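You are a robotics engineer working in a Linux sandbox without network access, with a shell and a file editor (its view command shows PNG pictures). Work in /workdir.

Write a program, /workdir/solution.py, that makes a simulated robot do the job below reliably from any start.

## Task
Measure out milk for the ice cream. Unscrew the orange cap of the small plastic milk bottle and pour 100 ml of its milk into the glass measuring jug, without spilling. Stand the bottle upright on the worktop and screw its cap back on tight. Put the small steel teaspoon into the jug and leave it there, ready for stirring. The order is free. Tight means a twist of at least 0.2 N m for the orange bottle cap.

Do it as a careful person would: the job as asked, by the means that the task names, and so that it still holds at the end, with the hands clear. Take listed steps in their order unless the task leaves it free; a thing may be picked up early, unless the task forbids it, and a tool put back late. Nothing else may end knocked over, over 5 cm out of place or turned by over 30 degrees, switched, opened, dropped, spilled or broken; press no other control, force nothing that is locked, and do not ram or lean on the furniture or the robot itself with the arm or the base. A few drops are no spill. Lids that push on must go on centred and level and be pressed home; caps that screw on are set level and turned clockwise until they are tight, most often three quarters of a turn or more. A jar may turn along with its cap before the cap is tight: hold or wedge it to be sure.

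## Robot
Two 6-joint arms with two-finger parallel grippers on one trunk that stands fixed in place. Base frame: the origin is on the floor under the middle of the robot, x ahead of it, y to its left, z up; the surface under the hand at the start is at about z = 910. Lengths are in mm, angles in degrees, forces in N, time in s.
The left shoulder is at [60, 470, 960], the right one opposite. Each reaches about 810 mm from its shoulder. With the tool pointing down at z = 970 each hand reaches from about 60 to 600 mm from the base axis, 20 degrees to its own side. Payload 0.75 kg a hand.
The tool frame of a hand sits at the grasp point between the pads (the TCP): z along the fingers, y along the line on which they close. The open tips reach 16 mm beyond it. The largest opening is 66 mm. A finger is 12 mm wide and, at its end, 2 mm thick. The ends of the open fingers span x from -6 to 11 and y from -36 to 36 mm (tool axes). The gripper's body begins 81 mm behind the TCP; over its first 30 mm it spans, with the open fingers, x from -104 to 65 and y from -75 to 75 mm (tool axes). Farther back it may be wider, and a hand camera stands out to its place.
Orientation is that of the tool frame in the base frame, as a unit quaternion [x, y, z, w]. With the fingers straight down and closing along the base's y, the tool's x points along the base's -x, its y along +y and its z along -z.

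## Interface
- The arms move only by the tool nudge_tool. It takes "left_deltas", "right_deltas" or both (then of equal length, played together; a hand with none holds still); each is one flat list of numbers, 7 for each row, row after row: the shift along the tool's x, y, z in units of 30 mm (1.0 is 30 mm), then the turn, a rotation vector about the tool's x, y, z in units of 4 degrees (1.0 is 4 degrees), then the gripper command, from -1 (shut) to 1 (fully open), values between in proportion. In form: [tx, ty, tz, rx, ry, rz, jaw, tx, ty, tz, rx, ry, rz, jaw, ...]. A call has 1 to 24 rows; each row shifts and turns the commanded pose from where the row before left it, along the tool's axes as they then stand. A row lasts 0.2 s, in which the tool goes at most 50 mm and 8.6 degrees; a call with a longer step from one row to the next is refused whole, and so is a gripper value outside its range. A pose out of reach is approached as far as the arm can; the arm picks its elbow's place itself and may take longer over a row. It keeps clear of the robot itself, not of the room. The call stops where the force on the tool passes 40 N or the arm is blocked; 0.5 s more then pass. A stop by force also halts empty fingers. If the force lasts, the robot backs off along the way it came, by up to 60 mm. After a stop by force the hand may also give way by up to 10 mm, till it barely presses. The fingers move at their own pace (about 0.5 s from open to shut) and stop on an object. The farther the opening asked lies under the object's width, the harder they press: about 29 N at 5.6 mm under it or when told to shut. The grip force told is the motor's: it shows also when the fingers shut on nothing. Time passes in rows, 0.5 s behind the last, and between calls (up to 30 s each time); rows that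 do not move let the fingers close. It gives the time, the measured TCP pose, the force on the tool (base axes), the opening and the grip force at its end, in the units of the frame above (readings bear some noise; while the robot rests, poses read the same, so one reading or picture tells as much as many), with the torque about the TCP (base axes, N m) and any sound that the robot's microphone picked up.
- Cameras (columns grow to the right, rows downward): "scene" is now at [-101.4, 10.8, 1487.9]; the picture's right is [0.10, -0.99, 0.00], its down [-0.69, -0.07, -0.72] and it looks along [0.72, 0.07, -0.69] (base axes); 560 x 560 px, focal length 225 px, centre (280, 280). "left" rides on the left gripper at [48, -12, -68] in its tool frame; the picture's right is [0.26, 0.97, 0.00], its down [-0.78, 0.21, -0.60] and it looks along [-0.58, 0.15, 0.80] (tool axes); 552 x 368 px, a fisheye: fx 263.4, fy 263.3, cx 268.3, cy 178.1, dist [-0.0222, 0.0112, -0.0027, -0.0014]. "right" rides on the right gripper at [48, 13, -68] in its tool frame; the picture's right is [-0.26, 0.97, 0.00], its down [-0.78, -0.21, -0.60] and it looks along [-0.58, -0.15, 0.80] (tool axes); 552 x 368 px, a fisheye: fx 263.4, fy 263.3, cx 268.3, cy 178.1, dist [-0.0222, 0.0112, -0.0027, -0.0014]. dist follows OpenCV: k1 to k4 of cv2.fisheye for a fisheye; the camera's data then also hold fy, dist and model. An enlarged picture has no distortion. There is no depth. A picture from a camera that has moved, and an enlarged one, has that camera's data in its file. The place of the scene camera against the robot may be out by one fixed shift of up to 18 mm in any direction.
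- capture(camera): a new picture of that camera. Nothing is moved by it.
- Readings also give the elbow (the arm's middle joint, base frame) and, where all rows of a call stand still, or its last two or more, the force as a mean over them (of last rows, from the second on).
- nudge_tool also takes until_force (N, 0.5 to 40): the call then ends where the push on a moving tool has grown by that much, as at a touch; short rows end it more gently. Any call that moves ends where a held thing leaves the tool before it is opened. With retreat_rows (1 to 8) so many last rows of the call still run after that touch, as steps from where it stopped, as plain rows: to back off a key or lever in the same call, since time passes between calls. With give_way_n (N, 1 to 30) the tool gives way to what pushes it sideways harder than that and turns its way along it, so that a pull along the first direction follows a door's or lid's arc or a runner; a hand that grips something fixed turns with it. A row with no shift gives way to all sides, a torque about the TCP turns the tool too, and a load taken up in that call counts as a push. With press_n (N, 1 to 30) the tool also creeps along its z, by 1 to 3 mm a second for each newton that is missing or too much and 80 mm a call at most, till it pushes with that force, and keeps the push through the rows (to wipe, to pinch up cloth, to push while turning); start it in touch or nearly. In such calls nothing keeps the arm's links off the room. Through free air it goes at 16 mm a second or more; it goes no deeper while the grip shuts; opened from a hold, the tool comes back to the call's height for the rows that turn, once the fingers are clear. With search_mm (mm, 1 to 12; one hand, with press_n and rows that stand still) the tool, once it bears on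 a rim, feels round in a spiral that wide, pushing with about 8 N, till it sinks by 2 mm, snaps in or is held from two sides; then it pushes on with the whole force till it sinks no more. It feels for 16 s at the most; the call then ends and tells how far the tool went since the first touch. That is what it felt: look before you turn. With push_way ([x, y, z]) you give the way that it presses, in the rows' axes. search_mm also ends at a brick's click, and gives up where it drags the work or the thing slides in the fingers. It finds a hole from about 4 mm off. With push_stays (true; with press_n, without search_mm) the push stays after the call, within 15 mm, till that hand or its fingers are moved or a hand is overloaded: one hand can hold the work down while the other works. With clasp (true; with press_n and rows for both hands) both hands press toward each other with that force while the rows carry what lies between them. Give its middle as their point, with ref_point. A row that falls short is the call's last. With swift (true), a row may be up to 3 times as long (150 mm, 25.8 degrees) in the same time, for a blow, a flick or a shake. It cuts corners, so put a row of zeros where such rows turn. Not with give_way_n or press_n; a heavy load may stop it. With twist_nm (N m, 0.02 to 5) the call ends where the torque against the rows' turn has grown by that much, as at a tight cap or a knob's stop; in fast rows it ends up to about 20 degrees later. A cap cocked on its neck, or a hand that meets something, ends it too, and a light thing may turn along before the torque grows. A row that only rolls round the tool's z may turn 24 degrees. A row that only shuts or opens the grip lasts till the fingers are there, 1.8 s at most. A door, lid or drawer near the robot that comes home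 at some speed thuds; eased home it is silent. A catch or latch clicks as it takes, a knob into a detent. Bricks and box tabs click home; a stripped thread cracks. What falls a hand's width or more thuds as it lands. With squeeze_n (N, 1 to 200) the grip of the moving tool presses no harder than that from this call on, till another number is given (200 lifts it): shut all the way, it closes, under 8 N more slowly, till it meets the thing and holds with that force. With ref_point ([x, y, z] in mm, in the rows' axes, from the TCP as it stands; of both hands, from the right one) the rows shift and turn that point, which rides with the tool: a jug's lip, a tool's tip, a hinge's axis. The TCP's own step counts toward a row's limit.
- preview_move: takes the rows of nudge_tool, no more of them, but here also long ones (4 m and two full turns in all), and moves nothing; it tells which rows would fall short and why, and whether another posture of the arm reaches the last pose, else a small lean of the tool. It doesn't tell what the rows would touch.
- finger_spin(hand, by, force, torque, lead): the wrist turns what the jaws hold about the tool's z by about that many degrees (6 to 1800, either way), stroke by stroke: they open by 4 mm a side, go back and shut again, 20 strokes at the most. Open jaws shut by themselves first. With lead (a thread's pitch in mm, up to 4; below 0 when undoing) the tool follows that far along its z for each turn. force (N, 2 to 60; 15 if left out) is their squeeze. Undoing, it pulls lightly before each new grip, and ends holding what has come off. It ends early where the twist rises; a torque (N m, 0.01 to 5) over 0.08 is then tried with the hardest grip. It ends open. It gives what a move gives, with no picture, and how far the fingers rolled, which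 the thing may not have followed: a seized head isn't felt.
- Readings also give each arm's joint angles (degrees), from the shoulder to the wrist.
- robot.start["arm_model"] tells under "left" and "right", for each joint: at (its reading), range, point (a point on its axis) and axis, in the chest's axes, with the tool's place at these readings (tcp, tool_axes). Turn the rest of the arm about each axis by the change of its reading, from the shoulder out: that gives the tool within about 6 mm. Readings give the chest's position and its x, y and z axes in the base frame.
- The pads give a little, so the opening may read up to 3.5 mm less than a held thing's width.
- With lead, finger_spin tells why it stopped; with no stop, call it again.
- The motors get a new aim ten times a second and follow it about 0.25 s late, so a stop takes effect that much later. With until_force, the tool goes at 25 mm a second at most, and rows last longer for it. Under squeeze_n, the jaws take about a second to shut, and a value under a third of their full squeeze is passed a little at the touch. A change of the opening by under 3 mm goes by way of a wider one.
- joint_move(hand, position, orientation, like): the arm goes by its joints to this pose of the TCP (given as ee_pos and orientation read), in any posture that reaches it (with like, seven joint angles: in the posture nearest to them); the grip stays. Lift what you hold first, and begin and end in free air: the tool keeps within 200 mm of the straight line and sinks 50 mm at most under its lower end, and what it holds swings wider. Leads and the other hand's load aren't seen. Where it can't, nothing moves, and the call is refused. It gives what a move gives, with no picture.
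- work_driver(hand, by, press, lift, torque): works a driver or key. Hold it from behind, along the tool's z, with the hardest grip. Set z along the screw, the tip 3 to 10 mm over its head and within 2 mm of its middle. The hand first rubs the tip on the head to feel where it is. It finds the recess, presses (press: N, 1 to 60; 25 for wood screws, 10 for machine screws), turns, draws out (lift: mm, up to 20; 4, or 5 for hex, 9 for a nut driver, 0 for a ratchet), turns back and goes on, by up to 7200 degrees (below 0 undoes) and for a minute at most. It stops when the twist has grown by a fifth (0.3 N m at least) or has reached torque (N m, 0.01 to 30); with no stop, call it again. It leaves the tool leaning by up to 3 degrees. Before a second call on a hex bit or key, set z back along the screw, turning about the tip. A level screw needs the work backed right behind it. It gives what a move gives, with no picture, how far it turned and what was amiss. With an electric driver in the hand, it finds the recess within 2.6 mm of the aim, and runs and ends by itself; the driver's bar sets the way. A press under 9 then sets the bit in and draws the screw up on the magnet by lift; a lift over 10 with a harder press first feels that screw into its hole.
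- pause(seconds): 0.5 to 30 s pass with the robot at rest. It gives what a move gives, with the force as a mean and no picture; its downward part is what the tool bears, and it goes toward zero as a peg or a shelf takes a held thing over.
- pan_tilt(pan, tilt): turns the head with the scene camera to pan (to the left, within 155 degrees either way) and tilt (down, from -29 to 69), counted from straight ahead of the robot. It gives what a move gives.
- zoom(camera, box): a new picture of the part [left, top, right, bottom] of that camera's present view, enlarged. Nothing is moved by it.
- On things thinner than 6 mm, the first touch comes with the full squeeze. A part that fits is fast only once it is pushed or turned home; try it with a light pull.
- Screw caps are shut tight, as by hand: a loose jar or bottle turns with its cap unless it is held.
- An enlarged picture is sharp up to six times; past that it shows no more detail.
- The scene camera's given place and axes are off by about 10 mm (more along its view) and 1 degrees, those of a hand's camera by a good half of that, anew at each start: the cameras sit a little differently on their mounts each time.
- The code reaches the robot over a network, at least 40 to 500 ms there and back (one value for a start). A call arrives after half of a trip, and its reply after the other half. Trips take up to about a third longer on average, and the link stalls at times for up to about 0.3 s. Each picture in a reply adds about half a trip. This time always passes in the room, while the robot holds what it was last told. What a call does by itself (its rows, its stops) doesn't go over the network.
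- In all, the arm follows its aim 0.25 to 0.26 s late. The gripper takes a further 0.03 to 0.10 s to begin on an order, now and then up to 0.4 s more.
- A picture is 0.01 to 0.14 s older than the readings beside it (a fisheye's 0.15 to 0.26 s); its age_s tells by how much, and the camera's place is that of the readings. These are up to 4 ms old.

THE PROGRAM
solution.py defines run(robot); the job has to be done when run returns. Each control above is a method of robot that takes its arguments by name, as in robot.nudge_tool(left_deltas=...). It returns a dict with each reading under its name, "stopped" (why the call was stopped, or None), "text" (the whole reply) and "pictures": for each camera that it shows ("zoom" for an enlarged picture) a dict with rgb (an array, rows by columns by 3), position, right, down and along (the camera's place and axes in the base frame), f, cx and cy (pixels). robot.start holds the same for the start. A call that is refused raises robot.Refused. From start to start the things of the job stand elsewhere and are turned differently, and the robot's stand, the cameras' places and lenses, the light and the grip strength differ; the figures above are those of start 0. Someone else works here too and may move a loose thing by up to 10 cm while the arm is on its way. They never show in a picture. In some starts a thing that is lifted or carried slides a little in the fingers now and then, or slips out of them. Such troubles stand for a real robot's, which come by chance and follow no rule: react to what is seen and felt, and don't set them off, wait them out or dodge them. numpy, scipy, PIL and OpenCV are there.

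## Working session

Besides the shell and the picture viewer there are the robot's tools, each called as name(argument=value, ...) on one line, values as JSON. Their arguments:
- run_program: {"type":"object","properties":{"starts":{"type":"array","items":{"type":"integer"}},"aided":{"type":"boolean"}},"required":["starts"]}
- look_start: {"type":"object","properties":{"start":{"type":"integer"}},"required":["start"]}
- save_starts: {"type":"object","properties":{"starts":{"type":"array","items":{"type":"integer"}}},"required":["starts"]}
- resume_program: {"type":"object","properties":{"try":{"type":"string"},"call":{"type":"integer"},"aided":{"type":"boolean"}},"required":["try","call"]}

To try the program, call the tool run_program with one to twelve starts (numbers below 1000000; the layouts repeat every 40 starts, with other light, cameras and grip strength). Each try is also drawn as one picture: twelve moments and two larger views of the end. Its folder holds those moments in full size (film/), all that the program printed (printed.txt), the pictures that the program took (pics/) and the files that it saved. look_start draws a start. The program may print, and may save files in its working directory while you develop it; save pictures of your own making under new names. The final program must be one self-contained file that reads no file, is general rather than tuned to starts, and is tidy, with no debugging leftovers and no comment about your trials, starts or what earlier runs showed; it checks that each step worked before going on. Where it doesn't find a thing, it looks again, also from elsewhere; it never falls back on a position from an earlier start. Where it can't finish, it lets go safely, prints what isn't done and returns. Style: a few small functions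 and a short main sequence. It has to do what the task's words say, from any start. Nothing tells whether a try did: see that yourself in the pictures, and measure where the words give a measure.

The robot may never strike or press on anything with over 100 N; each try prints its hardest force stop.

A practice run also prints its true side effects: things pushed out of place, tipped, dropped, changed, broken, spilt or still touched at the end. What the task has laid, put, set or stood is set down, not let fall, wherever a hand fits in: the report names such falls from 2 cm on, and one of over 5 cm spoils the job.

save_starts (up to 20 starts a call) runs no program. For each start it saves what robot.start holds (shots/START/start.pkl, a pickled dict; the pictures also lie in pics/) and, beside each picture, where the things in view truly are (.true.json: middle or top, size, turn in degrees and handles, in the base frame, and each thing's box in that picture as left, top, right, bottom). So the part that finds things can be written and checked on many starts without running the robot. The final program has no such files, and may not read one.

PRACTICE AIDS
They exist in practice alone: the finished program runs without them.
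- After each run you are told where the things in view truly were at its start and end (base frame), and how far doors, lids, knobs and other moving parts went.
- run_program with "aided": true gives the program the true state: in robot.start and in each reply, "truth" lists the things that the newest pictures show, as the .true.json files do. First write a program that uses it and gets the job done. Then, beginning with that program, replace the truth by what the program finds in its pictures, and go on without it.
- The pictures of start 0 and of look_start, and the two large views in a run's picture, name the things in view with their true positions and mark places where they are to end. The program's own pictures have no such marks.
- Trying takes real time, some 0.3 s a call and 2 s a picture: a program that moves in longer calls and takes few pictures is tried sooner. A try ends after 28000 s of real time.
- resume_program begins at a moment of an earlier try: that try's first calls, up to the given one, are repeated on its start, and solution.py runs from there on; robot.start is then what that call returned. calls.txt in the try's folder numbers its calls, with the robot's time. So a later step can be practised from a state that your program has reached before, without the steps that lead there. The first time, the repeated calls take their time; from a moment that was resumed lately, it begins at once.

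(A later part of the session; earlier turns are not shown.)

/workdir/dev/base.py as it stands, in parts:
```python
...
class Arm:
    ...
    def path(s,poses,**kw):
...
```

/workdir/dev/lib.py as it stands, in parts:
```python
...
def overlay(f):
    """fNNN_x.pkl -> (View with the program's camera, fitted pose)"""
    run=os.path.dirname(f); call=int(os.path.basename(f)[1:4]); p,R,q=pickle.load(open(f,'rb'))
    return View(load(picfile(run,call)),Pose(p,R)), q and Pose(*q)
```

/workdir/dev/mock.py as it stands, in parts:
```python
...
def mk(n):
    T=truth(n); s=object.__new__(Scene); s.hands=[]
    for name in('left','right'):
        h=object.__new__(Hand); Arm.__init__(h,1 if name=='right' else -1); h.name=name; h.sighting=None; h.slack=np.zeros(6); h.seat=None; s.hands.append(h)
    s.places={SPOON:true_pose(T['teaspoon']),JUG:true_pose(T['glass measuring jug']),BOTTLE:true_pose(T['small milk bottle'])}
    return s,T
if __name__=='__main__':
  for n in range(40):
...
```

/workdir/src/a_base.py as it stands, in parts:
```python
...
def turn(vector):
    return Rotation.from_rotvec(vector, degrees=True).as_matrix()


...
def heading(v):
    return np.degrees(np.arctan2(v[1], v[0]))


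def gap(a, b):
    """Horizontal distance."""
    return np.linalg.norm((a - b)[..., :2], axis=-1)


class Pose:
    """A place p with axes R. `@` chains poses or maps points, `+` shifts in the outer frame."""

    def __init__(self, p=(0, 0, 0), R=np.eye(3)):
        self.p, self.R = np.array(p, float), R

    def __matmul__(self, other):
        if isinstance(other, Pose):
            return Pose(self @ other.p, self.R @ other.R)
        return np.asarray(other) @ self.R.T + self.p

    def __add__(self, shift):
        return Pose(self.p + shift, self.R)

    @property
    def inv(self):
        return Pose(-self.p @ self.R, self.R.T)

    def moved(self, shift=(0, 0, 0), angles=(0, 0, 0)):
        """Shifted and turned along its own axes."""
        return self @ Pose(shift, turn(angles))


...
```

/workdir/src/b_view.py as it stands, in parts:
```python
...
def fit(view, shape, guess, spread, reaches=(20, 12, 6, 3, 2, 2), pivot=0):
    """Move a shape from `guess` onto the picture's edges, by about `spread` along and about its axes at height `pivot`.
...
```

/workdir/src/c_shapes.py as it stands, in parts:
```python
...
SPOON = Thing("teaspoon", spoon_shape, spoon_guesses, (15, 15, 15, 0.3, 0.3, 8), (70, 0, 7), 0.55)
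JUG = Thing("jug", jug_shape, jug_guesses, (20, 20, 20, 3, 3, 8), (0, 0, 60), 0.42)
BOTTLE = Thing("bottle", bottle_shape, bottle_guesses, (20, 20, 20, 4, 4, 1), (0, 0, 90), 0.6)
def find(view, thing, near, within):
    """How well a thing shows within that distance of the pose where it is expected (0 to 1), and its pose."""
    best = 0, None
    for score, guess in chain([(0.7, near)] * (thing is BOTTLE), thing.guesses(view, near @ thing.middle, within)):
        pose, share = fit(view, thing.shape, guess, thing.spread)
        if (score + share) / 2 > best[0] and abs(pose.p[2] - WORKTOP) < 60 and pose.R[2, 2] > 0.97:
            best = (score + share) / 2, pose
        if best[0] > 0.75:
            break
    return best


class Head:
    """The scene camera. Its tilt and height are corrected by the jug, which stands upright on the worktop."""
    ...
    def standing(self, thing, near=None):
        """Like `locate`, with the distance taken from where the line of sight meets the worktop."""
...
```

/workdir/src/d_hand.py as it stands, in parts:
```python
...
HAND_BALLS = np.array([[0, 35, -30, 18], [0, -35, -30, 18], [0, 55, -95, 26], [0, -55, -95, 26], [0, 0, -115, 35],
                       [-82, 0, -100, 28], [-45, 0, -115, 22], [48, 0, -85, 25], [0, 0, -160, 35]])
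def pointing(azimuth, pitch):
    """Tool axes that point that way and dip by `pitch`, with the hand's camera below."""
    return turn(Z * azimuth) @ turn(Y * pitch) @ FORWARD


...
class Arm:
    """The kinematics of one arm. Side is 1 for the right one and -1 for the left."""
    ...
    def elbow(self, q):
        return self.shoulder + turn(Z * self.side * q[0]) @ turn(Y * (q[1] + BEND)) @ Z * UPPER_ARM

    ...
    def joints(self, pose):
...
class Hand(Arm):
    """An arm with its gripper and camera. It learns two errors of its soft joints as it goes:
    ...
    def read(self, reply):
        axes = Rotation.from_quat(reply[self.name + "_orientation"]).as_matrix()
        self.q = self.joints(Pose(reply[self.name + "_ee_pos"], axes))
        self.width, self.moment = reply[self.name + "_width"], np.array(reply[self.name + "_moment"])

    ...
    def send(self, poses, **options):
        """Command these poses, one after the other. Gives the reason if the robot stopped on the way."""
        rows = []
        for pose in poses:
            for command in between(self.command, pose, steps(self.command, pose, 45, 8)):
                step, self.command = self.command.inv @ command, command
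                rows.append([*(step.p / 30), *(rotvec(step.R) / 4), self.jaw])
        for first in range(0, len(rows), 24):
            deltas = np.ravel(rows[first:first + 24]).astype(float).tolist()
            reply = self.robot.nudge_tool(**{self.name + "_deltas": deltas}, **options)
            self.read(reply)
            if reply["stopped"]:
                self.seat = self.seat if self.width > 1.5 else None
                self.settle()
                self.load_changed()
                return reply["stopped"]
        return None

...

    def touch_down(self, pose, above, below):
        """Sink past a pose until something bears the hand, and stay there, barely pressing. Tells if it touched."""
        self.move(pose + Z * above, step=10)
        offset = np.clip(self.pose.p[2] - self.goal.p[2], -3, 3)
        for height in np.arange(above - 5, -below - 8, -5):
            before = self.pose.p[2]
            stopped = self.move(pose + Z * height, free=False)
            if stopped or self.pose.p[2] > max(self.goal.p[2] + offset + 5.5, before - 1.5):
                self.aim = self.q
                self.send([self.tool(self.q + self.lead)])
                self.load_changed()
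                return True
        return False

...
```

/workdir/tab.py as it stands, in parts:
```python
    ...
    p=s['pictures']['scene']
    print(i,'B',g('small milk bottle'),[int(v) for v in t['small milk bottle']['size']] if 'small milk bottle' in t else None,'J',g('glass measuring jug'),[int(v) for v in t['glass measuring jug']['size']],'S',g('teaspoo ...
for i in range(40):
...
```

View /tmp/m.png

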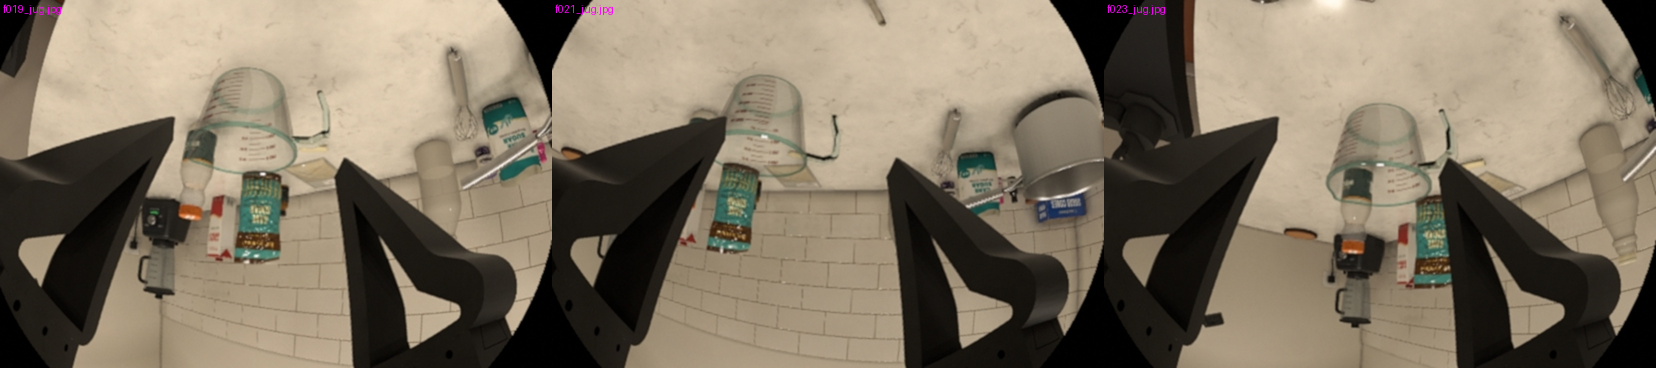

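```bash
cd /workdir; cat > /tmp/s2.py <<'E'
exec(open('/workdir/dev/lib.py').read())
import re
rng=np.random.default_rng(0)
for f in sorted(glob.glob('/workdir/runs/0[23][07-9]_*/f*_jug.pkl')):
    v,p=overlay(f)
    if v.lens is None: continue
    if p is None:
        if int(os.path.basename(f)[1:4])>24: continue
        p=standing([582.7,-135.1],-111.6)
    res=[];t=time.time()
    for k in range(4):
        near=standing(p.p+rng.normal(0,15,3)*(k>0),heading(p.R[:,0]))
        G=[near+[x,y,0] for x,y in product((0,-25,25),repeat=2)]
        R=[fit(v,jug_shape,g,JUG.spread) for g in G]
        q,s=max(R,key=lambda r:r[1]); res.append(f"{s:.2f} {np.round(q.p-p.p).astype(int)} n{sum(np.linalg.norm(r[0].p-q.p)<8 for r in R)}")
    print(f[-24:-8],round(np.linalg.norm(v.camera.p-p.p)),*res,round((time.time()-t)/4,1))
E
python3 /tmp/s2.py
```

```text
/027_start0/f017 405 0.82 [0 0 0] n9 0.82 [0 0 0] n9 0.82 [0 0 0] n8 0.82 [0 0 0] n9 0.3
027_start26/f020 387 0.80 [0 0 0] n9 0.80 [0 0 0] n9 0.80 [0 0 0] n9 0.80 [0 0 0] n7 0.3
027_start39/f017 374 0.74 [0 0 0] n9 0.74 [0 0 0] n9 0.82 [0 0 0] n9 0.74 [0 0 0] n9 0.3
/028_start0/f018 411 0.84 [0 0 0] n9 0.91 [ 1 -1 -1] n6 0.84 [0 0 0] n8 0.84 [0 0 0] n9 0.3
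028_start26/f018 395 0.86 [0 0 0] n9 0.86 [0 0 0] n9 0.86 [0 0 0] n9 0.86 [0 0 0] n8 0.3
028_start26/f055 417 0.85 [0 0 0] n9 0.85 [0 0 0] n9 0.85 [0 0 0] n6 0.85 [0 0 0] n7 0.3
028_start39/f018 396 0.87 [0 0 0] n9 0.87 [0 0 0] n9 0.87 [0 0 0] n6 0.87 [0 0 0] n9 0.3
028_start39/f031 381 0.79 [0 0 0] n9 0.79 [0 0 0] n9 0.79 [0 0 0] n9 0.79 [0 0 0] n9 0.3
/029_start0/f018 411 0.86 [0 0 0] n9 0.86 [0 0 0] n9 0.91 [0 0 0] n8 0.93 [ 0  0 -1] n9 0.5
029_start26/f018 394 0.84 [0 0 0] n9 0.84 [0 0 0] n9 0.85 [0 0 0] n9 0.84 [0 0 0] n9 0.5
029_start26/f055 417 0.84 [0 0 0] n9 0.84 [0 0 0] n8 0.84 [0 0 0] n8 0.84 [0 0 0] n8 0.5
029_start39/f018 397 0.81 [0 0 0] n9 0.81 [0 0 0] n8 0.81 [0 0 0] n7 0.81 [0 0 0] n9 0.4
029_start39/f044 383 0.83 [0 0 0] n9 0.83 [0 0 0] n9 0.83 [0 0 0] n9 0.83 [0 0 0] n9 0.6
/030_start0/f018 411 0.86 [0 0 0] n9 0.85 [0 0 0] n8 0.86 [0 0 0] n9 0.86 [0 0 0] n9 0.5
/030_start1/f020 399 0.82 [0 0 0] n9 0.82 [0 0 0] n9 0.82 [0 0 0] n9 0.82 [0 0 0] n9 0.4
030_start15/f019 419 0.72 [ -2  -3 -10] n9 0.72 [ -2  -3 -10] n8 0.72 [ -2  -3 -10] n9 0.72 [ -2  -3 -10] n6 0.6
030_start15/f021 429 0.60 [  0   3 -20] n4 0.60 [  0   3 -20] n2 0.60 [  0   3 -20] n7 0.59 [  0   3 -20] n2 0.6
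030_start15/f023 430 0.75 [ 1 -5  1] n9 0.75 [ 1 -5  1] n9 0.79 [ 3 -8 -1] n7 0.75 [ 1 -5  1] n9 0.5
030_start26/f018 402 0.78 [0 0 0] n9 0.78 [0 0 0] n4 0.78 [0 0 0] n9 0.78 [0 0 0] n7 0.6
030_start39/f018 384 0.77 [0 0 0] n9 0.77 [0 0 0] n8 0.77 [0 0 0] n9 0.77 [0 0 0] n7 0.6
/030_start4/f018 369 0.91 [0 0 0] n9 0.91 [0 0 0] n9 0.92 [0 0 0] n8 0.91 [0 0 0] n9 0.8
```

```bash
cd /workdir; cat > dev/sub.py <<'E'
def sub(p,*pairs):
    p='/workdir/'+p; s=open(p).read()
    for a,b in zip(pairs[::2],pairs[1::2]):
        assert a in s,(p,a); s=s.replace(a,b)
    open(p,'w').write(s)
def cut(p,a,b,new):
    p='/workdir/'+p; s=open(p).read(); i=s.index(a); j=s.index(b,i) if b else len(s)
    open(p,'w').write(s[:i]+new+s[j:])
E
python3 - <<'E'
exec(open('dev/sub.py').read())
sub('src/c_shapes.py','''    best = 0, None
    for score, guess in chain([(0.7, near)] * (thing is BOTTLE), thing.guesses(view, near @ thing.middle, within)):
''','''    best, unmoved = (0, None), [] if thing is SPOON else [(2 * thing.enough - 0.5, near)]
    for score, guess in chain(unmoved, thing.guesses(view, near @ thing.middle, within)):
''')
sub('src/a_base.py','''    @property
    def inv(self):''','''    def __sub__(self, shift):
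        return Pose(self.p - shift, self.R)

    @property
    def inv(self):''')
E
cat > dev/dry.py <<'E'
"""Dry run of the whole program on a perfect kinematic robot with perfect perception: python errors, path clearances."""
exec(open('/workdir/dev/mock.py').read().split("if __name__")[0])
import traceback
class R:
    Refused=Exception
    def __init__(s,n,rng=None):
        sc,T=mk(n); s.P=dict(sc.places); s.pot=standing(T['quartz worktop']['centre']).p+[31,506,0] if 'quartz worktop' in T else np.array([661,666,910.])
        if rng:
            for t in s.P:
                if rng.random()<.5:
                    for _ in range(50):
                        d=turn(Z*rng.uniform(0,360))@X*rng.uniform(30,100); q=s.P[t]+d
                        if 330<(q@t.middle)[0]<690 and all(gap(q@t.middle,s.P[o]@o.middle)>160 for o in s.P if o is not t): s.P[t]=q; break
        s.cmd={h:Pose([300,y,1158],pointing(0,90)) for h,y in(('left',470),('right',-470))}; s.at=dict(s.cmd); s.arm={'left':Arm(-1),'right':Arm(1)}
        s.w={h:66 for h in s.cmd}; s.held={h:None for h in s.cmd}; s.low={}; s.t=0; s.calls=0; s.cap=True; s.start=s.reply(); s.vol=0
    def reply(s,stopped=None):
        r={'stopped':stopped,'pictures':{'left':None,'right':None},'text':''}
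        for h,p in s.at.items(): r.update({h+'_ee_pos':p.p,h+'_orientation':Rotation.from_matrix(p.R).as_quat(),h+'_width':s.w[h],h+'_moment':[0,0,.45],h+'_force':[0,0,0]})
        return r
    def note(s,k,v):
        f=sys._getframe(2)
        while f.f_code.co_name in('send','follow','move','go','travel','grip','touch_down','nudge_tool','twist'): f=f.f_back
        if v<s.low.get(k,(99,))[0]: s.low[k]=(v,f.f_code.co_name)
    def pause(s,seconds): s.t+=seconds; return s.reply()
    def nudge_tool(s,left_deltas=None,right_deltas=None,twist_nm=None,**k):
        h='left' if left_deltas else 'right'; o='right' if left_deltas else 'left'; rows=np.reshape(left_deltas or right_deltas,(-1,7)); s.calls+=1; s.t+=.5; A=s.arm[h]
        assert len(rows)<=24
        for r in rows:
            assert np.linalg.norm(r[:3])*30<=50 and np.linalg.norm(r[3:6])*4<=8.6 and abs(r[6])<=1; s.t+=.2
            q0=A.joints(s.cmd[h]); p=s.cmd[h]=s.cmd[h].moved(r[:3]*30,r[3:6]*4); q=A.joints(p); s.note('jump',40-np.abs(q-q0).max())
            foot=(p@s.held[h][1]).p[2] if s.held[h] and s.held[h][0] is BOTTLE and (p@s.held[h][1]).R[2,2]>.9 else (p@(Z*16))[2]
            if twist_nm and h in s.__dict__.get('tw',{}) and (s.tw.__setitem__(h,s.tw[h]+r[5]*4) or s.tw[h]>272): s.at[h]=p; s.cap=True; return s.reply('the torque grew')
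            if twist_nm: s.__dict__.setdefault('tw',{h:0})
            p=s.at[h]=p+Z*max(910-foot,0)
            if r[6]>-1:
                s.w[h]=33*(1+r[6])
                if s.held[h] and s.held[h][0] is SPOON and gap(p.p,s.P[JUG].p)<70: s.P.pop(SPOON)
                s.held[h]=None
            elif not s.held[h]:
                s.w[h]=0
                if gap(p.p,s.P[BOTTLE].p)<8: s.w[h],s.held[h]=(58.7,(BOTTLE,p.inv@s.P[BOTTLE])) if p.p[2]<1000 else (38.7,('cap',None))
                elif SPOON in s.P and gap(p@(Z*16),s.P[SPOON]@(X*38))<14: s.w[h],s.held[h]=7,(SPOON,p.inv@s.P[SPOON])
            if s.held[h] and s.held[h][1]: s.P[s.held[h][0]]=p@s.held[h][1]
            J=s.P[JUG]; jt=[(J@(X*x),*z) for x,*z in((0,72,4,116),(76,0,12,116),(-95,0,12,106),(-114,0,12,106))]
            def balls(h):
                A=s.arm[h]; p=s.at[h]; return np.r_[p@HAND_BALLS[:,:3],np.linspace(p@(-Z*200),A.elbow(A.joints(p)),7)],np.r_[HAND_BALLS[:,3],[40]*7]
            def clear(b,rad,T): return min((np.hypot(*np.maximum([np.abs(gap(b,f)-r)-w,b[:,2]-910-H],0))-rad).min() for f,r,w,H in T)
            b,rad=balls(h); s.note('jug',clear(b,rad,jt)); s.note('table',(b[2:,2]-rad[2:]-910).min()); s.note('pot',clear(b,rad,[(s.pot,0,125,165)]))
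            B=s.P[BOTTLE]
            if not(s.held[h] and s.held[h][0] is BOTTLE): s.note('bottle',clear(b[2:],rad[2:],[(B.p,0,32,184)])); 
            else: bb=B@(Z*np.array([[31],[70],[110],[155]])); s.note('b-jug',clear(bb,31,jt)); s.note('b-pot',clear(bb,31,[(s.pot,0,125,135)]))
            c,rc=balls(o); s.note('arms',(np.linalg.norm(b[:,None]-c,axis=2)-rad[:,None]-rc).min())
            s.note('q',min((q-[-175,-104,30,-175,5,-175]).min(),([175,70,178,175,126,175]-q).min())+15)
        return s.reply()
class V:
    def __init__(s,*a): s.camera=Pose()
time.sleep=lambda t:0
Hand.find_mount=lambda s,p:Pose(); Hand.look=lambda s:V()
Hand.locate=lambda s,t,near,fresh=False:s.robot.P[t]
def _hi(s,robot): s.robot=robot; s.wide=V()
Head.__init__=_hi; Head.standing=lambda s,t,near=None:s.robot.P.get(t); Head.zoom=lambda s,*a,**k:V()
fit=lambda v,sh,g,*a,**k:(g,1.); zoom=lambda *a:V()
def sweep(v,sh,poses,*a):
    return {held_bottle_shape:poses[-10] if len(poses)>10 else None,held_cap_shape:poses[6*17+4] if len(poses)>106 else None}.get(sh) or poses[len(poses)//2]
_in=Hand.__init__
def _hin(s,*a): _in(s,*a); s.lag*=0
Hand.__init__=_hin
log=lambda *a,**k:0; mark=log; _tr=lambda *a:''; _TN={}
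if os.path.exists('/workdir/dev/dry_extra.py') if (os:=__import__('os')) else 0: exec(open('/workdir/dev/dry_extra.py').read())
if sys.argv[1]!='-': exec(open(sys.argv[1]).read())
for n in eval(sys.argv[2]):
    r=R(n%40,np.random.default_rng(n) if n>=40 else None)
    try: (globals().get('test') or run)(r); e=''
    except Exception: e=traceback.format_exc()[-330:]
    bad={k:f"{v[0]:.0f}@{v[1]}" for k,v in r.low.items() if v[0]<{'table':4,'jug':6,'bottle':10,'jump':15}.get(k,14)}
    if bad or e or n==0: print(n,r.calls,round(r.t),bad,e)
E
time python3 dev/dry.py dev/u2.py "range(40)"
```

```text
Traceback (most recent call last):
  File "/workdir/dev/dry.py", line 72, in <module>
    r=R(n%40,np.random.default_rng(n) if n>=40 else None)
  File "/workdir/dev/dry.py", line 7, in __init__
    sc,T=mk(n); s.P=dict(sc.places); s.pot=standing(T['quartz worktop']['centre']).p+[31,506,0] if 'quartz worktop' in T else np.array([661,666,910.])
                                                    ~~~~~~~~~~~~~~~~~~~^^^^^^^^^^
KeyError: 'centre'

real	0m1.501s
user	0m0.989s
sys	0m0.209s
```

```bash
cd /workdir && ls && ls src dev && wc -l src/* && cat dev/b.sh && cat dev/dry.py && cat dev/u2.py
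```

```text
__pycache__
dev
pics
runs
shots
solution.py
src
start0
tab.py
dev:
b.sh
base.py
bot.py
cal.py
cal2.py
common.py
core.py
dry.py
fing.py
fing2.py
hand.py
hooks.py
lib.py
mk.sh
mock.py
mont.py
s011.pkl
show.sh
sub.py
t1.py
t10.py
t11.py
t12.py
t2.py
t3.py
t4.py
t5.py
t6.py
t7.py
t8.py
t9.py
u1.py
u2.py
vis.py

src:
a_base.py
b_view.py
c_shapes.py
d_hand.py
e_scene.py
f_spoon.py
g_bottle.py
h_cap.py
i_pour.py
   86 src/a_base.py
  101 src/b_view.py
  214 src/c_shapes.py
  243 src/d_hand.py
   78 src/e_scene.py
  121 src/f_spoon.py
  121 src/g_bottle.py
  102 src/h_cap.py
   14 src/i_pour.py
 1080 total
#!/bin/bash
# b.sh [verbose] [test.py] [state.pkl]   (no args: final build)
cd /workdir
cat src/*.py > solution.py
if [ -n "$1" ]; then echo "VERBOSE=$1" >> solution.py; cat dev/hooks.py >> solution.py; fi
if [ -n "$3" ]; then echo "import base64; STATE=pickle.loads(base64.b64decode('$(base64 -w0 $3)'))" >> solution.py; fi
if [ -n "$2" ]; then cat $2 >> solution.py; fi
python3 -m py_compile solution.py
"""Dry run of the whole program on a perfect kinematic robot with perfect perception: python errors, path clearances."""
exec(open('/workdir/dev/mock.py').read().split("if __name__")[0])
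import traceback
class R:
    Refused=Exception
    def __init__(s,n,rng=None):
        sc,T=mk(n); s.P=dict(sc.places); s.pot=standing(T['quartz worktop']['centre']).p+[31,506,0] if 'quartz worktop' in T else np.array([661,666,910.])
        if rng:
            for t in s.P:
                if rng.random()<.5:
                    for _ in range(50):
                        d=turn(Z*rng.uniform(0,360))@X*rng.uniform(30,100); q=s.P[t]+d
                        if 330<(q@t.middle)[0]<690 and all(gap(q@t.middle,s.P[o]@o.middle)>160 for o in s.P if o is not t): s.P[t]=q; break
        s.cmd={h:Pose([300,y,1158],pointing(0,90)) for h,y in(('left',470),('right',-470))}; s.at=dict(s.cmd); s.arm={'left':Arm(-1),'right':Arm(1)}
        s.w={h:66 for h in s.cmd}; s.held={h:None for h in s.cmd}; s.low={}; s.t=0; s.calls=0; s.cap=True; s.start=s.reply(); s.vol=0
    def reply(s,stopped=None):
        r={'stopped':stopped,'pictures':{'left':None,'right':None},'text':''}
        for h,p in s.at.items(): r.update({h+'_ee_pos':p.p,h+'_orientation':Rotation.from_matrix(p.R).as_quat(),h+'_width':s.w[h],h+'_moment':[0,0,.45],h+'_force':[0,0,0]})
        return r
    def note(s,k,v):
        f=sys._getframe(2)
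        while f.f_code.co_name in('send','follow','move','go','travel','grip','touch_down','nudge_tool','twist'): f=f.f_back
        if v<s.low.get(k,(99,))[0]: s.low[k]=(v,f.f_code.co_name)
    def pause(s,seconds): s.t+=seconds; return s.reply()
    def nudge_tool(s,left_deltas=None,right_deltas=None,twist_nm=None,**k):
        h='left' if left_deltas else 'right'; o='right' if left_deltas else 'left'; rows=np.reshape(left_deltas or right_deltas,(-1,7)); s.calls+=1; s.t+=.5; A=s.arm[h]
        assert len(rows)<=24
        for r in rows:
            assert np.linalg.norm(r[:3])*30<=50 and np.linalg.norm(r[3:6])*4<=8.6 and abs(r[6])<=1; s.t+=.2
            q0=A.joints(s.cmd[h]); p=s.cmd[h]=s.cmd[h].moved(r[:3]*30,r[3:6]*4); q=A.joints(p); s.note('jump',40-np.abs(q-q0).max())
            foot=(p@s.held[h][1]).p[2] if s.held[h] and s.held[h][0] is BOTTLE and (p@s.held[h][1]).R[2,2]>.9 else (p@(Z*16))[2]
            if twist_nm and h in s.__dict__.get('tw',{}) and (s.tw.__setitem__(h,s.tw[h]+r[5]*4) or s.tw[h]>272): s.at[h]=p; s.cap=True; return s.reply('the torque grew')
            if twist_nm: s.__dict__.setdefault('tw',{h:0})
            p=s.at[h]=p+Z*max(910-foot,0)
            if r[6]>-1:
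                s.w[h]=33*(1+r[6])
                if s.held[h] and s.held[h][0] is SPOON and gap(p.p,s.P[JUG].p)<70: s.P.pop(SPOON)
                s.held[h]=None
            elif not s.held[h]:
                s.w[h]=0
                if gap(p.p,s.P[BOTTLE].p)<8: s.w[h],s.held[h]=(58.7,(BOTTLE,p.inv@s.P[BOTTLE])) if p.p[2]<1000 else (38.7,('cap',None))
                elif SPOON in s.P and gap(p@(Z*16),s.P[SPOON]@(X*38))<14: s.w[h],s.held[h]=7,(SPOON,p.inv@s.P[SPOON])
            if s.held[h] and s.held[h][1]: s.P[s.held[h][0]]=p@s.held[h][1]
            J=s.P[JUG]; jt=[(J@(X*x),*z) for x,*z in((0,72,4,116),(76,0,12,116),(-95,0,12,106),(-114,0,12,106))]
            def balls(h):
                A=s.arm[h]; p=s.at[h]; return np.r_[p@HAND_BALLS[:,:3],np.linspace(p@(-Z*200),A.elbow(A.joints(p)),7)],np.r_[HAND_BALLS[:,3],[40]*7]
            def clear(b,rad,T): return min((np.hypot(*np.maximum([np.abs(gap(b,f)-r)-w,b[:,2]-910-H],0))-rad).min() for f,r,w,H in T)
            b,rad=balls(h); s.note('jug',clear(b,rad,jt)); s.note('table',(b[2:,2]-rad[2:]-910).min()); s.note('pot',clear(b,rad,[(s.pot,0,125,165)]))
            B=s.P[BOTTLE]
            if not(s.held[h] and s.held[h][0] is BOTTLE): s.note('bottle',clear(b[2:],rad[2:],[(B.p,0,32,184)])); 
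            else: bb=B@(Z*np.array([[31],[70],[110],[155]])); s.note('b-jug',clear(bb,31,jt)); s.note('b-pot',clear(bb,31,[(s.pot,0,125,135)]))
            c,rc=balls(o); s.note('arms',(np.linalg.norm(b[:,None]-c,axis=2)-rad[:,None]-rc).min())
            s.note('q',min((q-[-175,-104,30,-175,5,-175]).min(),([175,70,178,175,126,175]-q).min())+15)
        return s.reply()
class V:
    def __init__(s,*a): s.camera=Pose()
time.sleep=lambda t:0
Hand.find_mount=lambda s,p:Pose(); Hand.look=lambda s:V()
Hand.locate=lambda s,t,near,fresh=False:s.robot.P[t]
def _hi(s,robot): s.robot=robot; s.wide=V()
Head.__init__=_hi; Head.standing=lambda s,t,near=None:s.robot.P.get(t); Head.zoom=lambda s,*a,**k:V()
fit=lambda v,sh,g,*a,**k:(g,1.); zoom=lambda *a:V()
def sweep(v,sh,poses,*a):
    return {held_bottle_shape:poses[-10] if len(poses)>10 else None,held_cap_shape:poses[6*17+4] if len(poses)>106 else None}.get(sh) or poses[len(poses)//2]
_in=Hand.__init__
def _hin(s,*a): _in(s,*a); s.lag*=0
Hand.__init__=_hin
log=lambda *a,**k:0; mark=log; _tr=lambda *a:''; _TN={}
if os.path.exists('/workdir/dev/dry_extra.py') if (os:=__import__('os')) else 0: exec(open('/workdir/dev/dry_extra.py').read())
if sys.argv[1]!='-': exec(open(sys.argv[1]).read())
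for n in eval(sys.argv[2]):
    r=R(n%40,np.random.default_rng(n) if n>=40 else None)
    try: (globals().get('test') or run)(r); e=''
    except Exception: e=traceback.format_exc()[-330:]
    bad={k:f"{v[0]:.0f}@{v[1]}" for k,v in r.low.items() if v[0]<{'table':4,'jug':6,'bottle':10,'jump':15}.get(k,14)}
    if bad or e or n==0: print(n,r.calls,round(r.t),bad,e)
def test(robot):
    scene=Scene(robot); scene.look_for(JUG); scene.look_for(BOTTLE)
    if not globals().get('NOSPOON'): retry(put_spoon_in_jug,scene)
    scene.clear()
    pourer,helper=sorted(scene.hands,key=lambda h:gap(h.shoulder,scene.places[JUG].p))
    mark('m0',scene=scene)
    fitting=retry(open_bottle,scene,pourer,helper); place=scene.places[BOTTLE].p; log('fitting',fitting.cap.p-fitting.bottle.p,_tr(*_TN.values()),v=0)
    helper.park()
    mark('m1',scene=scene,fitting=fitting,place=place)
    lift_bottle(pourer); h=pourer
    jug=h.own(scene.look_for(JUG)); az=pouring_azimuth(h,jug,scene.tubes(h,False))
    h.go(tipping(h,jug,az,0),step=18,angle=4); check_seat(h); log('pour',az,_tr(*_TN.values()))
    h.go(tipping(h,jug,az,30),angle=3); h.go(tipping(h,jug,az,55),angle=3); scene.look_for(JUG,again=False)
    for t in (66,69,72,74,76,78):
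        h.go(tipping(h,jug,az,t),angle=1.5); robot.pause(seconds=3); h.look(); log('tilt',t,_tr('small milk bottle'))
        h.go(tipping(h,jug,az,t-12),angle=2); robot.pause(seconds=3); scene.head.zoom(scene.places[JUG]@JUG.middle)
    h.go(tipping(h,jug,az,30),angle=3); h.go(tipping(h,jug,az,0),angle=3)
    bring_bottle(scene,h,place); log('closed',close_on_bottle(h))
    mark('m2',scene=scene,fitting=fitting,place=place)
    helper.travel((fitting.cap@helper.seat.inv).moved([-25,0,-38]))
    log('screw',retry(screw_on,helper,fitting),_tr(*_TN.values()),v=0)
    helper.grip(1); helper.go(helper.goal+Z*40,step=10); scene.clear(); release_bottle(pourer); scene.clear(); scene.look_for(JUG); scene.look_for(BOTTLE)
```

```bash
cd /workdir && cat src/a_base.py src/b_view.py
```

```text
"""Put the teaspoon into the jug, pour in 100 ml of milk and close the bottle again.

Lengths are in mm and angles in degrees. Things are found by fitting their outlines to the pictures.
"""
import time
from collections import namedtuple
from itertools import chain, product

import cv2
import numpy as np
from scipy import ndimage
from scipy.spatial.transform import Rotation

X, Y, Z = np.eye(3)
WORKTOP = 910


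class Failed(Exception):
    """A step that could not be done."""


# ---------------------------------------------------------------- geometry

def unit(v):
    return v / np.linalg.norm(v, axis=-1, keepdims=True)


def turn(vector):
    return Rotation.from_rotvec(vector, degrees=True).as_matrix()


def rotvec(matrix):
    return Rotation.from_matrix(matrix).as_rotvec(degrees=True)


def heading(v):
    return np.degrees(np.arctan2(v[1], v[0]))


def gap(a, b):
    """Horizontal distance."""
    return np.linalg.norm((a - b)[..., :2], axis=-1)


class Pose:
    """A place p with axes R. `@` chains poses or maps points, `+` shifts in the outer frame."""

    def __init__(self, p=(0, 0, 0), R=np.eye(3)):
        self.p, self.R = np.array(p, float), R

    def __matmul__(self, other):
        if isinstance(other, Pose):
            return Pose(self @ other.p, self.R @ other.R)
        return np.asarray(other) @ self.R.T + self.p

    def __add__(self, shift):
        return Pose(self.p + shift, self.R)

    def __sub__(self, shift):
        return Pose(self.p - shift, self.R)

    @property
    def inv(self):
        return Pose(-self.p @ self.R, self.R.T)

    def moved(self, shift=(0, 0, 0), angles=(0, 0, 0)):
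        """Shifted and turned along its own axes."""
        return self @ Pose(shift, turn(angles))


def between(start, end, count):
    """Evenly spaced poses on the straight way from one pose to another, the last included."""
    shift, angles = end.p - start.p, rotvec(start.R.T @ end.R)
    return [Pose(start.p + shift * t, start.R @ turn(angles * t)) for t in np.arange(1, count + 1) / count]


def steps(start, end, step, angle):
    """How many steps of so many mm and degrees lie between two poses."""
    way = start.inv @ end
    return int(max(np.linalg.norm(way.p) / step, np.linalg.norm(rotvec(way.R)) / angle)) + 1


def standing(place, yaw=0):
    return Pose([place[0], place[1], WORKTOP], turn(Z * yaw))


# ---------------------------------------------------------------- pictures

Edge = namedtuple("Edge", "channel least points inward")


class View:
    """A picture with its camera, split into channels that do not depend on the light."""

    def __init__(self, picture, camera=None):
        axes = np.column_stack([picture["right"], picture["down"], picture["along"]])
        self.camera = camera or Pose(picture["position"], Rotation.from_matrix(axes).as_matrix())
        self.rgb, self.f = picture["rgb"], picture["f"]
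        self.centre = np.array([picture["cx"], picture["cy"]])
        self.lens = [*picture["dist"][::-1], 1] if picture.get("model") == "fisheye" else None
        r, g, b = np.moveaxis(np.log(cv2.GaussianBlur(self.rgb.astype(np.float32), (0, 0), 0.7) + 8), 2, 0)
        channels = {"dark": -(r + g + b) / 3, "orange": r - b, "green": g - r}
        self.channels = {name: c - np.median(c[r >= np.median(r)]) for name, c in channels.items()}
        self.channels["bright"] = -self.channels["dark"]
        self.channels["label"] = self.channels["dark"] / 2 + self.channels["green"]

    def project(self, points):
        d = self.camera.inv @ points
        if self.lens is None:
            return self.centre + self.f * d[..., :2] / np.maximum(d[..., 2:], 1)
        angle = np.arctan2(np.linalg.norm(d[..., :2], axis=-1, keepdims=True), d[..., 2:])
        return self.centre + self.f * unit(d[..., :2] + 1e-9) * angle * np.polyval(self.lens, angle ** 2)

    def rays(self, pixels):
        a = (pixels - self.centre) / self.f + 1e-9
        radius = np.linalg.norm(a, axis=-1, keepdims=True)
        angle = np.arctan(radius) if self.lens is None else radius / np.polyval(self.lens, radius ** 2)
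        return np.concatenate([unit(a) * np.sin(angle), np.cos(angle)], -1) @ self.camera.R.T

    def sample(self, channel, pixels):
        return ndimage.map_coordinates(self.channels[channel], [pixels[..., 1] - 0.5, pixels[..., 0] - 0.5],
                                       order=1, cval=np.nan)


def across(view, pose, edge, offsets):
    """An edge's pixels, their inward normals, and the channel's values at offsets along those."""
    pixels = view.project(pose @ edge.points)
    normals = unit(np.gradient(pixels, axis=0) + 1e-9)[:, ::-1] * [1, -1]
    normals *= np.sign(np.sum(normals * (view.project(pose @ (edge.points + edge.inward)) - pixels), 1))[:, None]
    return pixels, normals, view.sample(edge.channel, pixels[:, None] + offsets[:, None] * normals[:, None])


def contrast(view, pose, edges, offset=1.5):
    """How clearly the edges show just there, from -1 to 1."""
    steps = [np.diff(across(view, pose, edge, np.array([-offset, offset]))[2]) / (3 * edge.least) for edge in edges]
    return np.tanh(np.nan_to_num(np.concatenate(steps))).mean()


def sweep(view, shape, poses, offset=1.5):
    """Of some poses the one at which a shape shows most clearly."""
    return max(poses, key=lambda pose: contrast(view, pose, shape(pose.inv @ view.camera.p), offset))


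def trace(view, pose, edge, reach):
    """The strongest step near each point of an edge: its pixel, the normal, and whether it is clear."""
    offsets = np.arange(-reach - 2, reach + 2.1, 0.5)
    pixels, normals, values = across(view, pose, edge, offsets)
    steps = np.nan_to_num(ndimage.correlate1d(values, np.array([-1, -1, -1, 0, 1, 1, 1]) / 3, axis=1))
    best = np.argmax((steps * (1 - 0.4 * (offsets / reach) ** 2))[:, 4:-4], 1) + 4
    a, b, c = (steps[np.arange(len(best)), best + k] for k in (-1, 0, 1))
    offset = offsets[best] + np.clip((c - a) / np.maximum(2 * b - a - c, 1e-6), -2, 2) / 4
    return pixels + offset[:, None] * normals, normals, b > edge.least


def fit(view, shape, guess, spread, reaches=(20, 12, 6, 3, 2, 2), pivot=0):
    """Move a shape from `guess` onto the picture's edges, by about `spread` along and about its axes at height `pivot`.

    Gives its pose and the share of its outline that was seen there.
    """
    def place(u):
        return guess.moved(Z * pivot).moved(*np.reshape(u * spread, (2, 3))).moved(-Z * pivot)

    def miss(u):
        return np.sum((view.project(place(u) @ points) - found) * normals, 1)[clear]

    u = np.zeros(6)
    for reach in reaches:
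        edges = shape(place(u).inv @ view.camera.p)
        points = np.concatenate([edge.points for edge in edges])
        found, normals, clear = map(np.concatenate, zip(*(trace(view, place(u), edge, reach) for edge in edges)))
        error = miss(u)
        slope = np.array([miss(u + d) - error for d in np.eye(6) / 100]).T * 100
        step = np.zeros(6)
        for _ in range(8):
            weighted = slope.T / (max(reach / 4, 0.5) ** 2 + (error + slope @ step) ** 2)
            step = -np.linalg.solve(weighted @ slope + np.eye(6), weighted @ error + u)
        u = u + step
    return place(u), np.sum(np.abs(miss(u)) < 1.2) / len(points)


def zoom(robot, camera, view, place, half):
    """An enlarged picture round a place in a camera's present view, `half` pixels to each side."""
    column, row = np.clip(view.project(place), half, np.array(view.rgb.shape[1::-1]) - half).astype(int).tolist()
    box = [column - half, row - half, column + half, row + half]
    return View(robot.zoom(camera=camera, box=box)["pictures"]["zoom"], view.camera)
```

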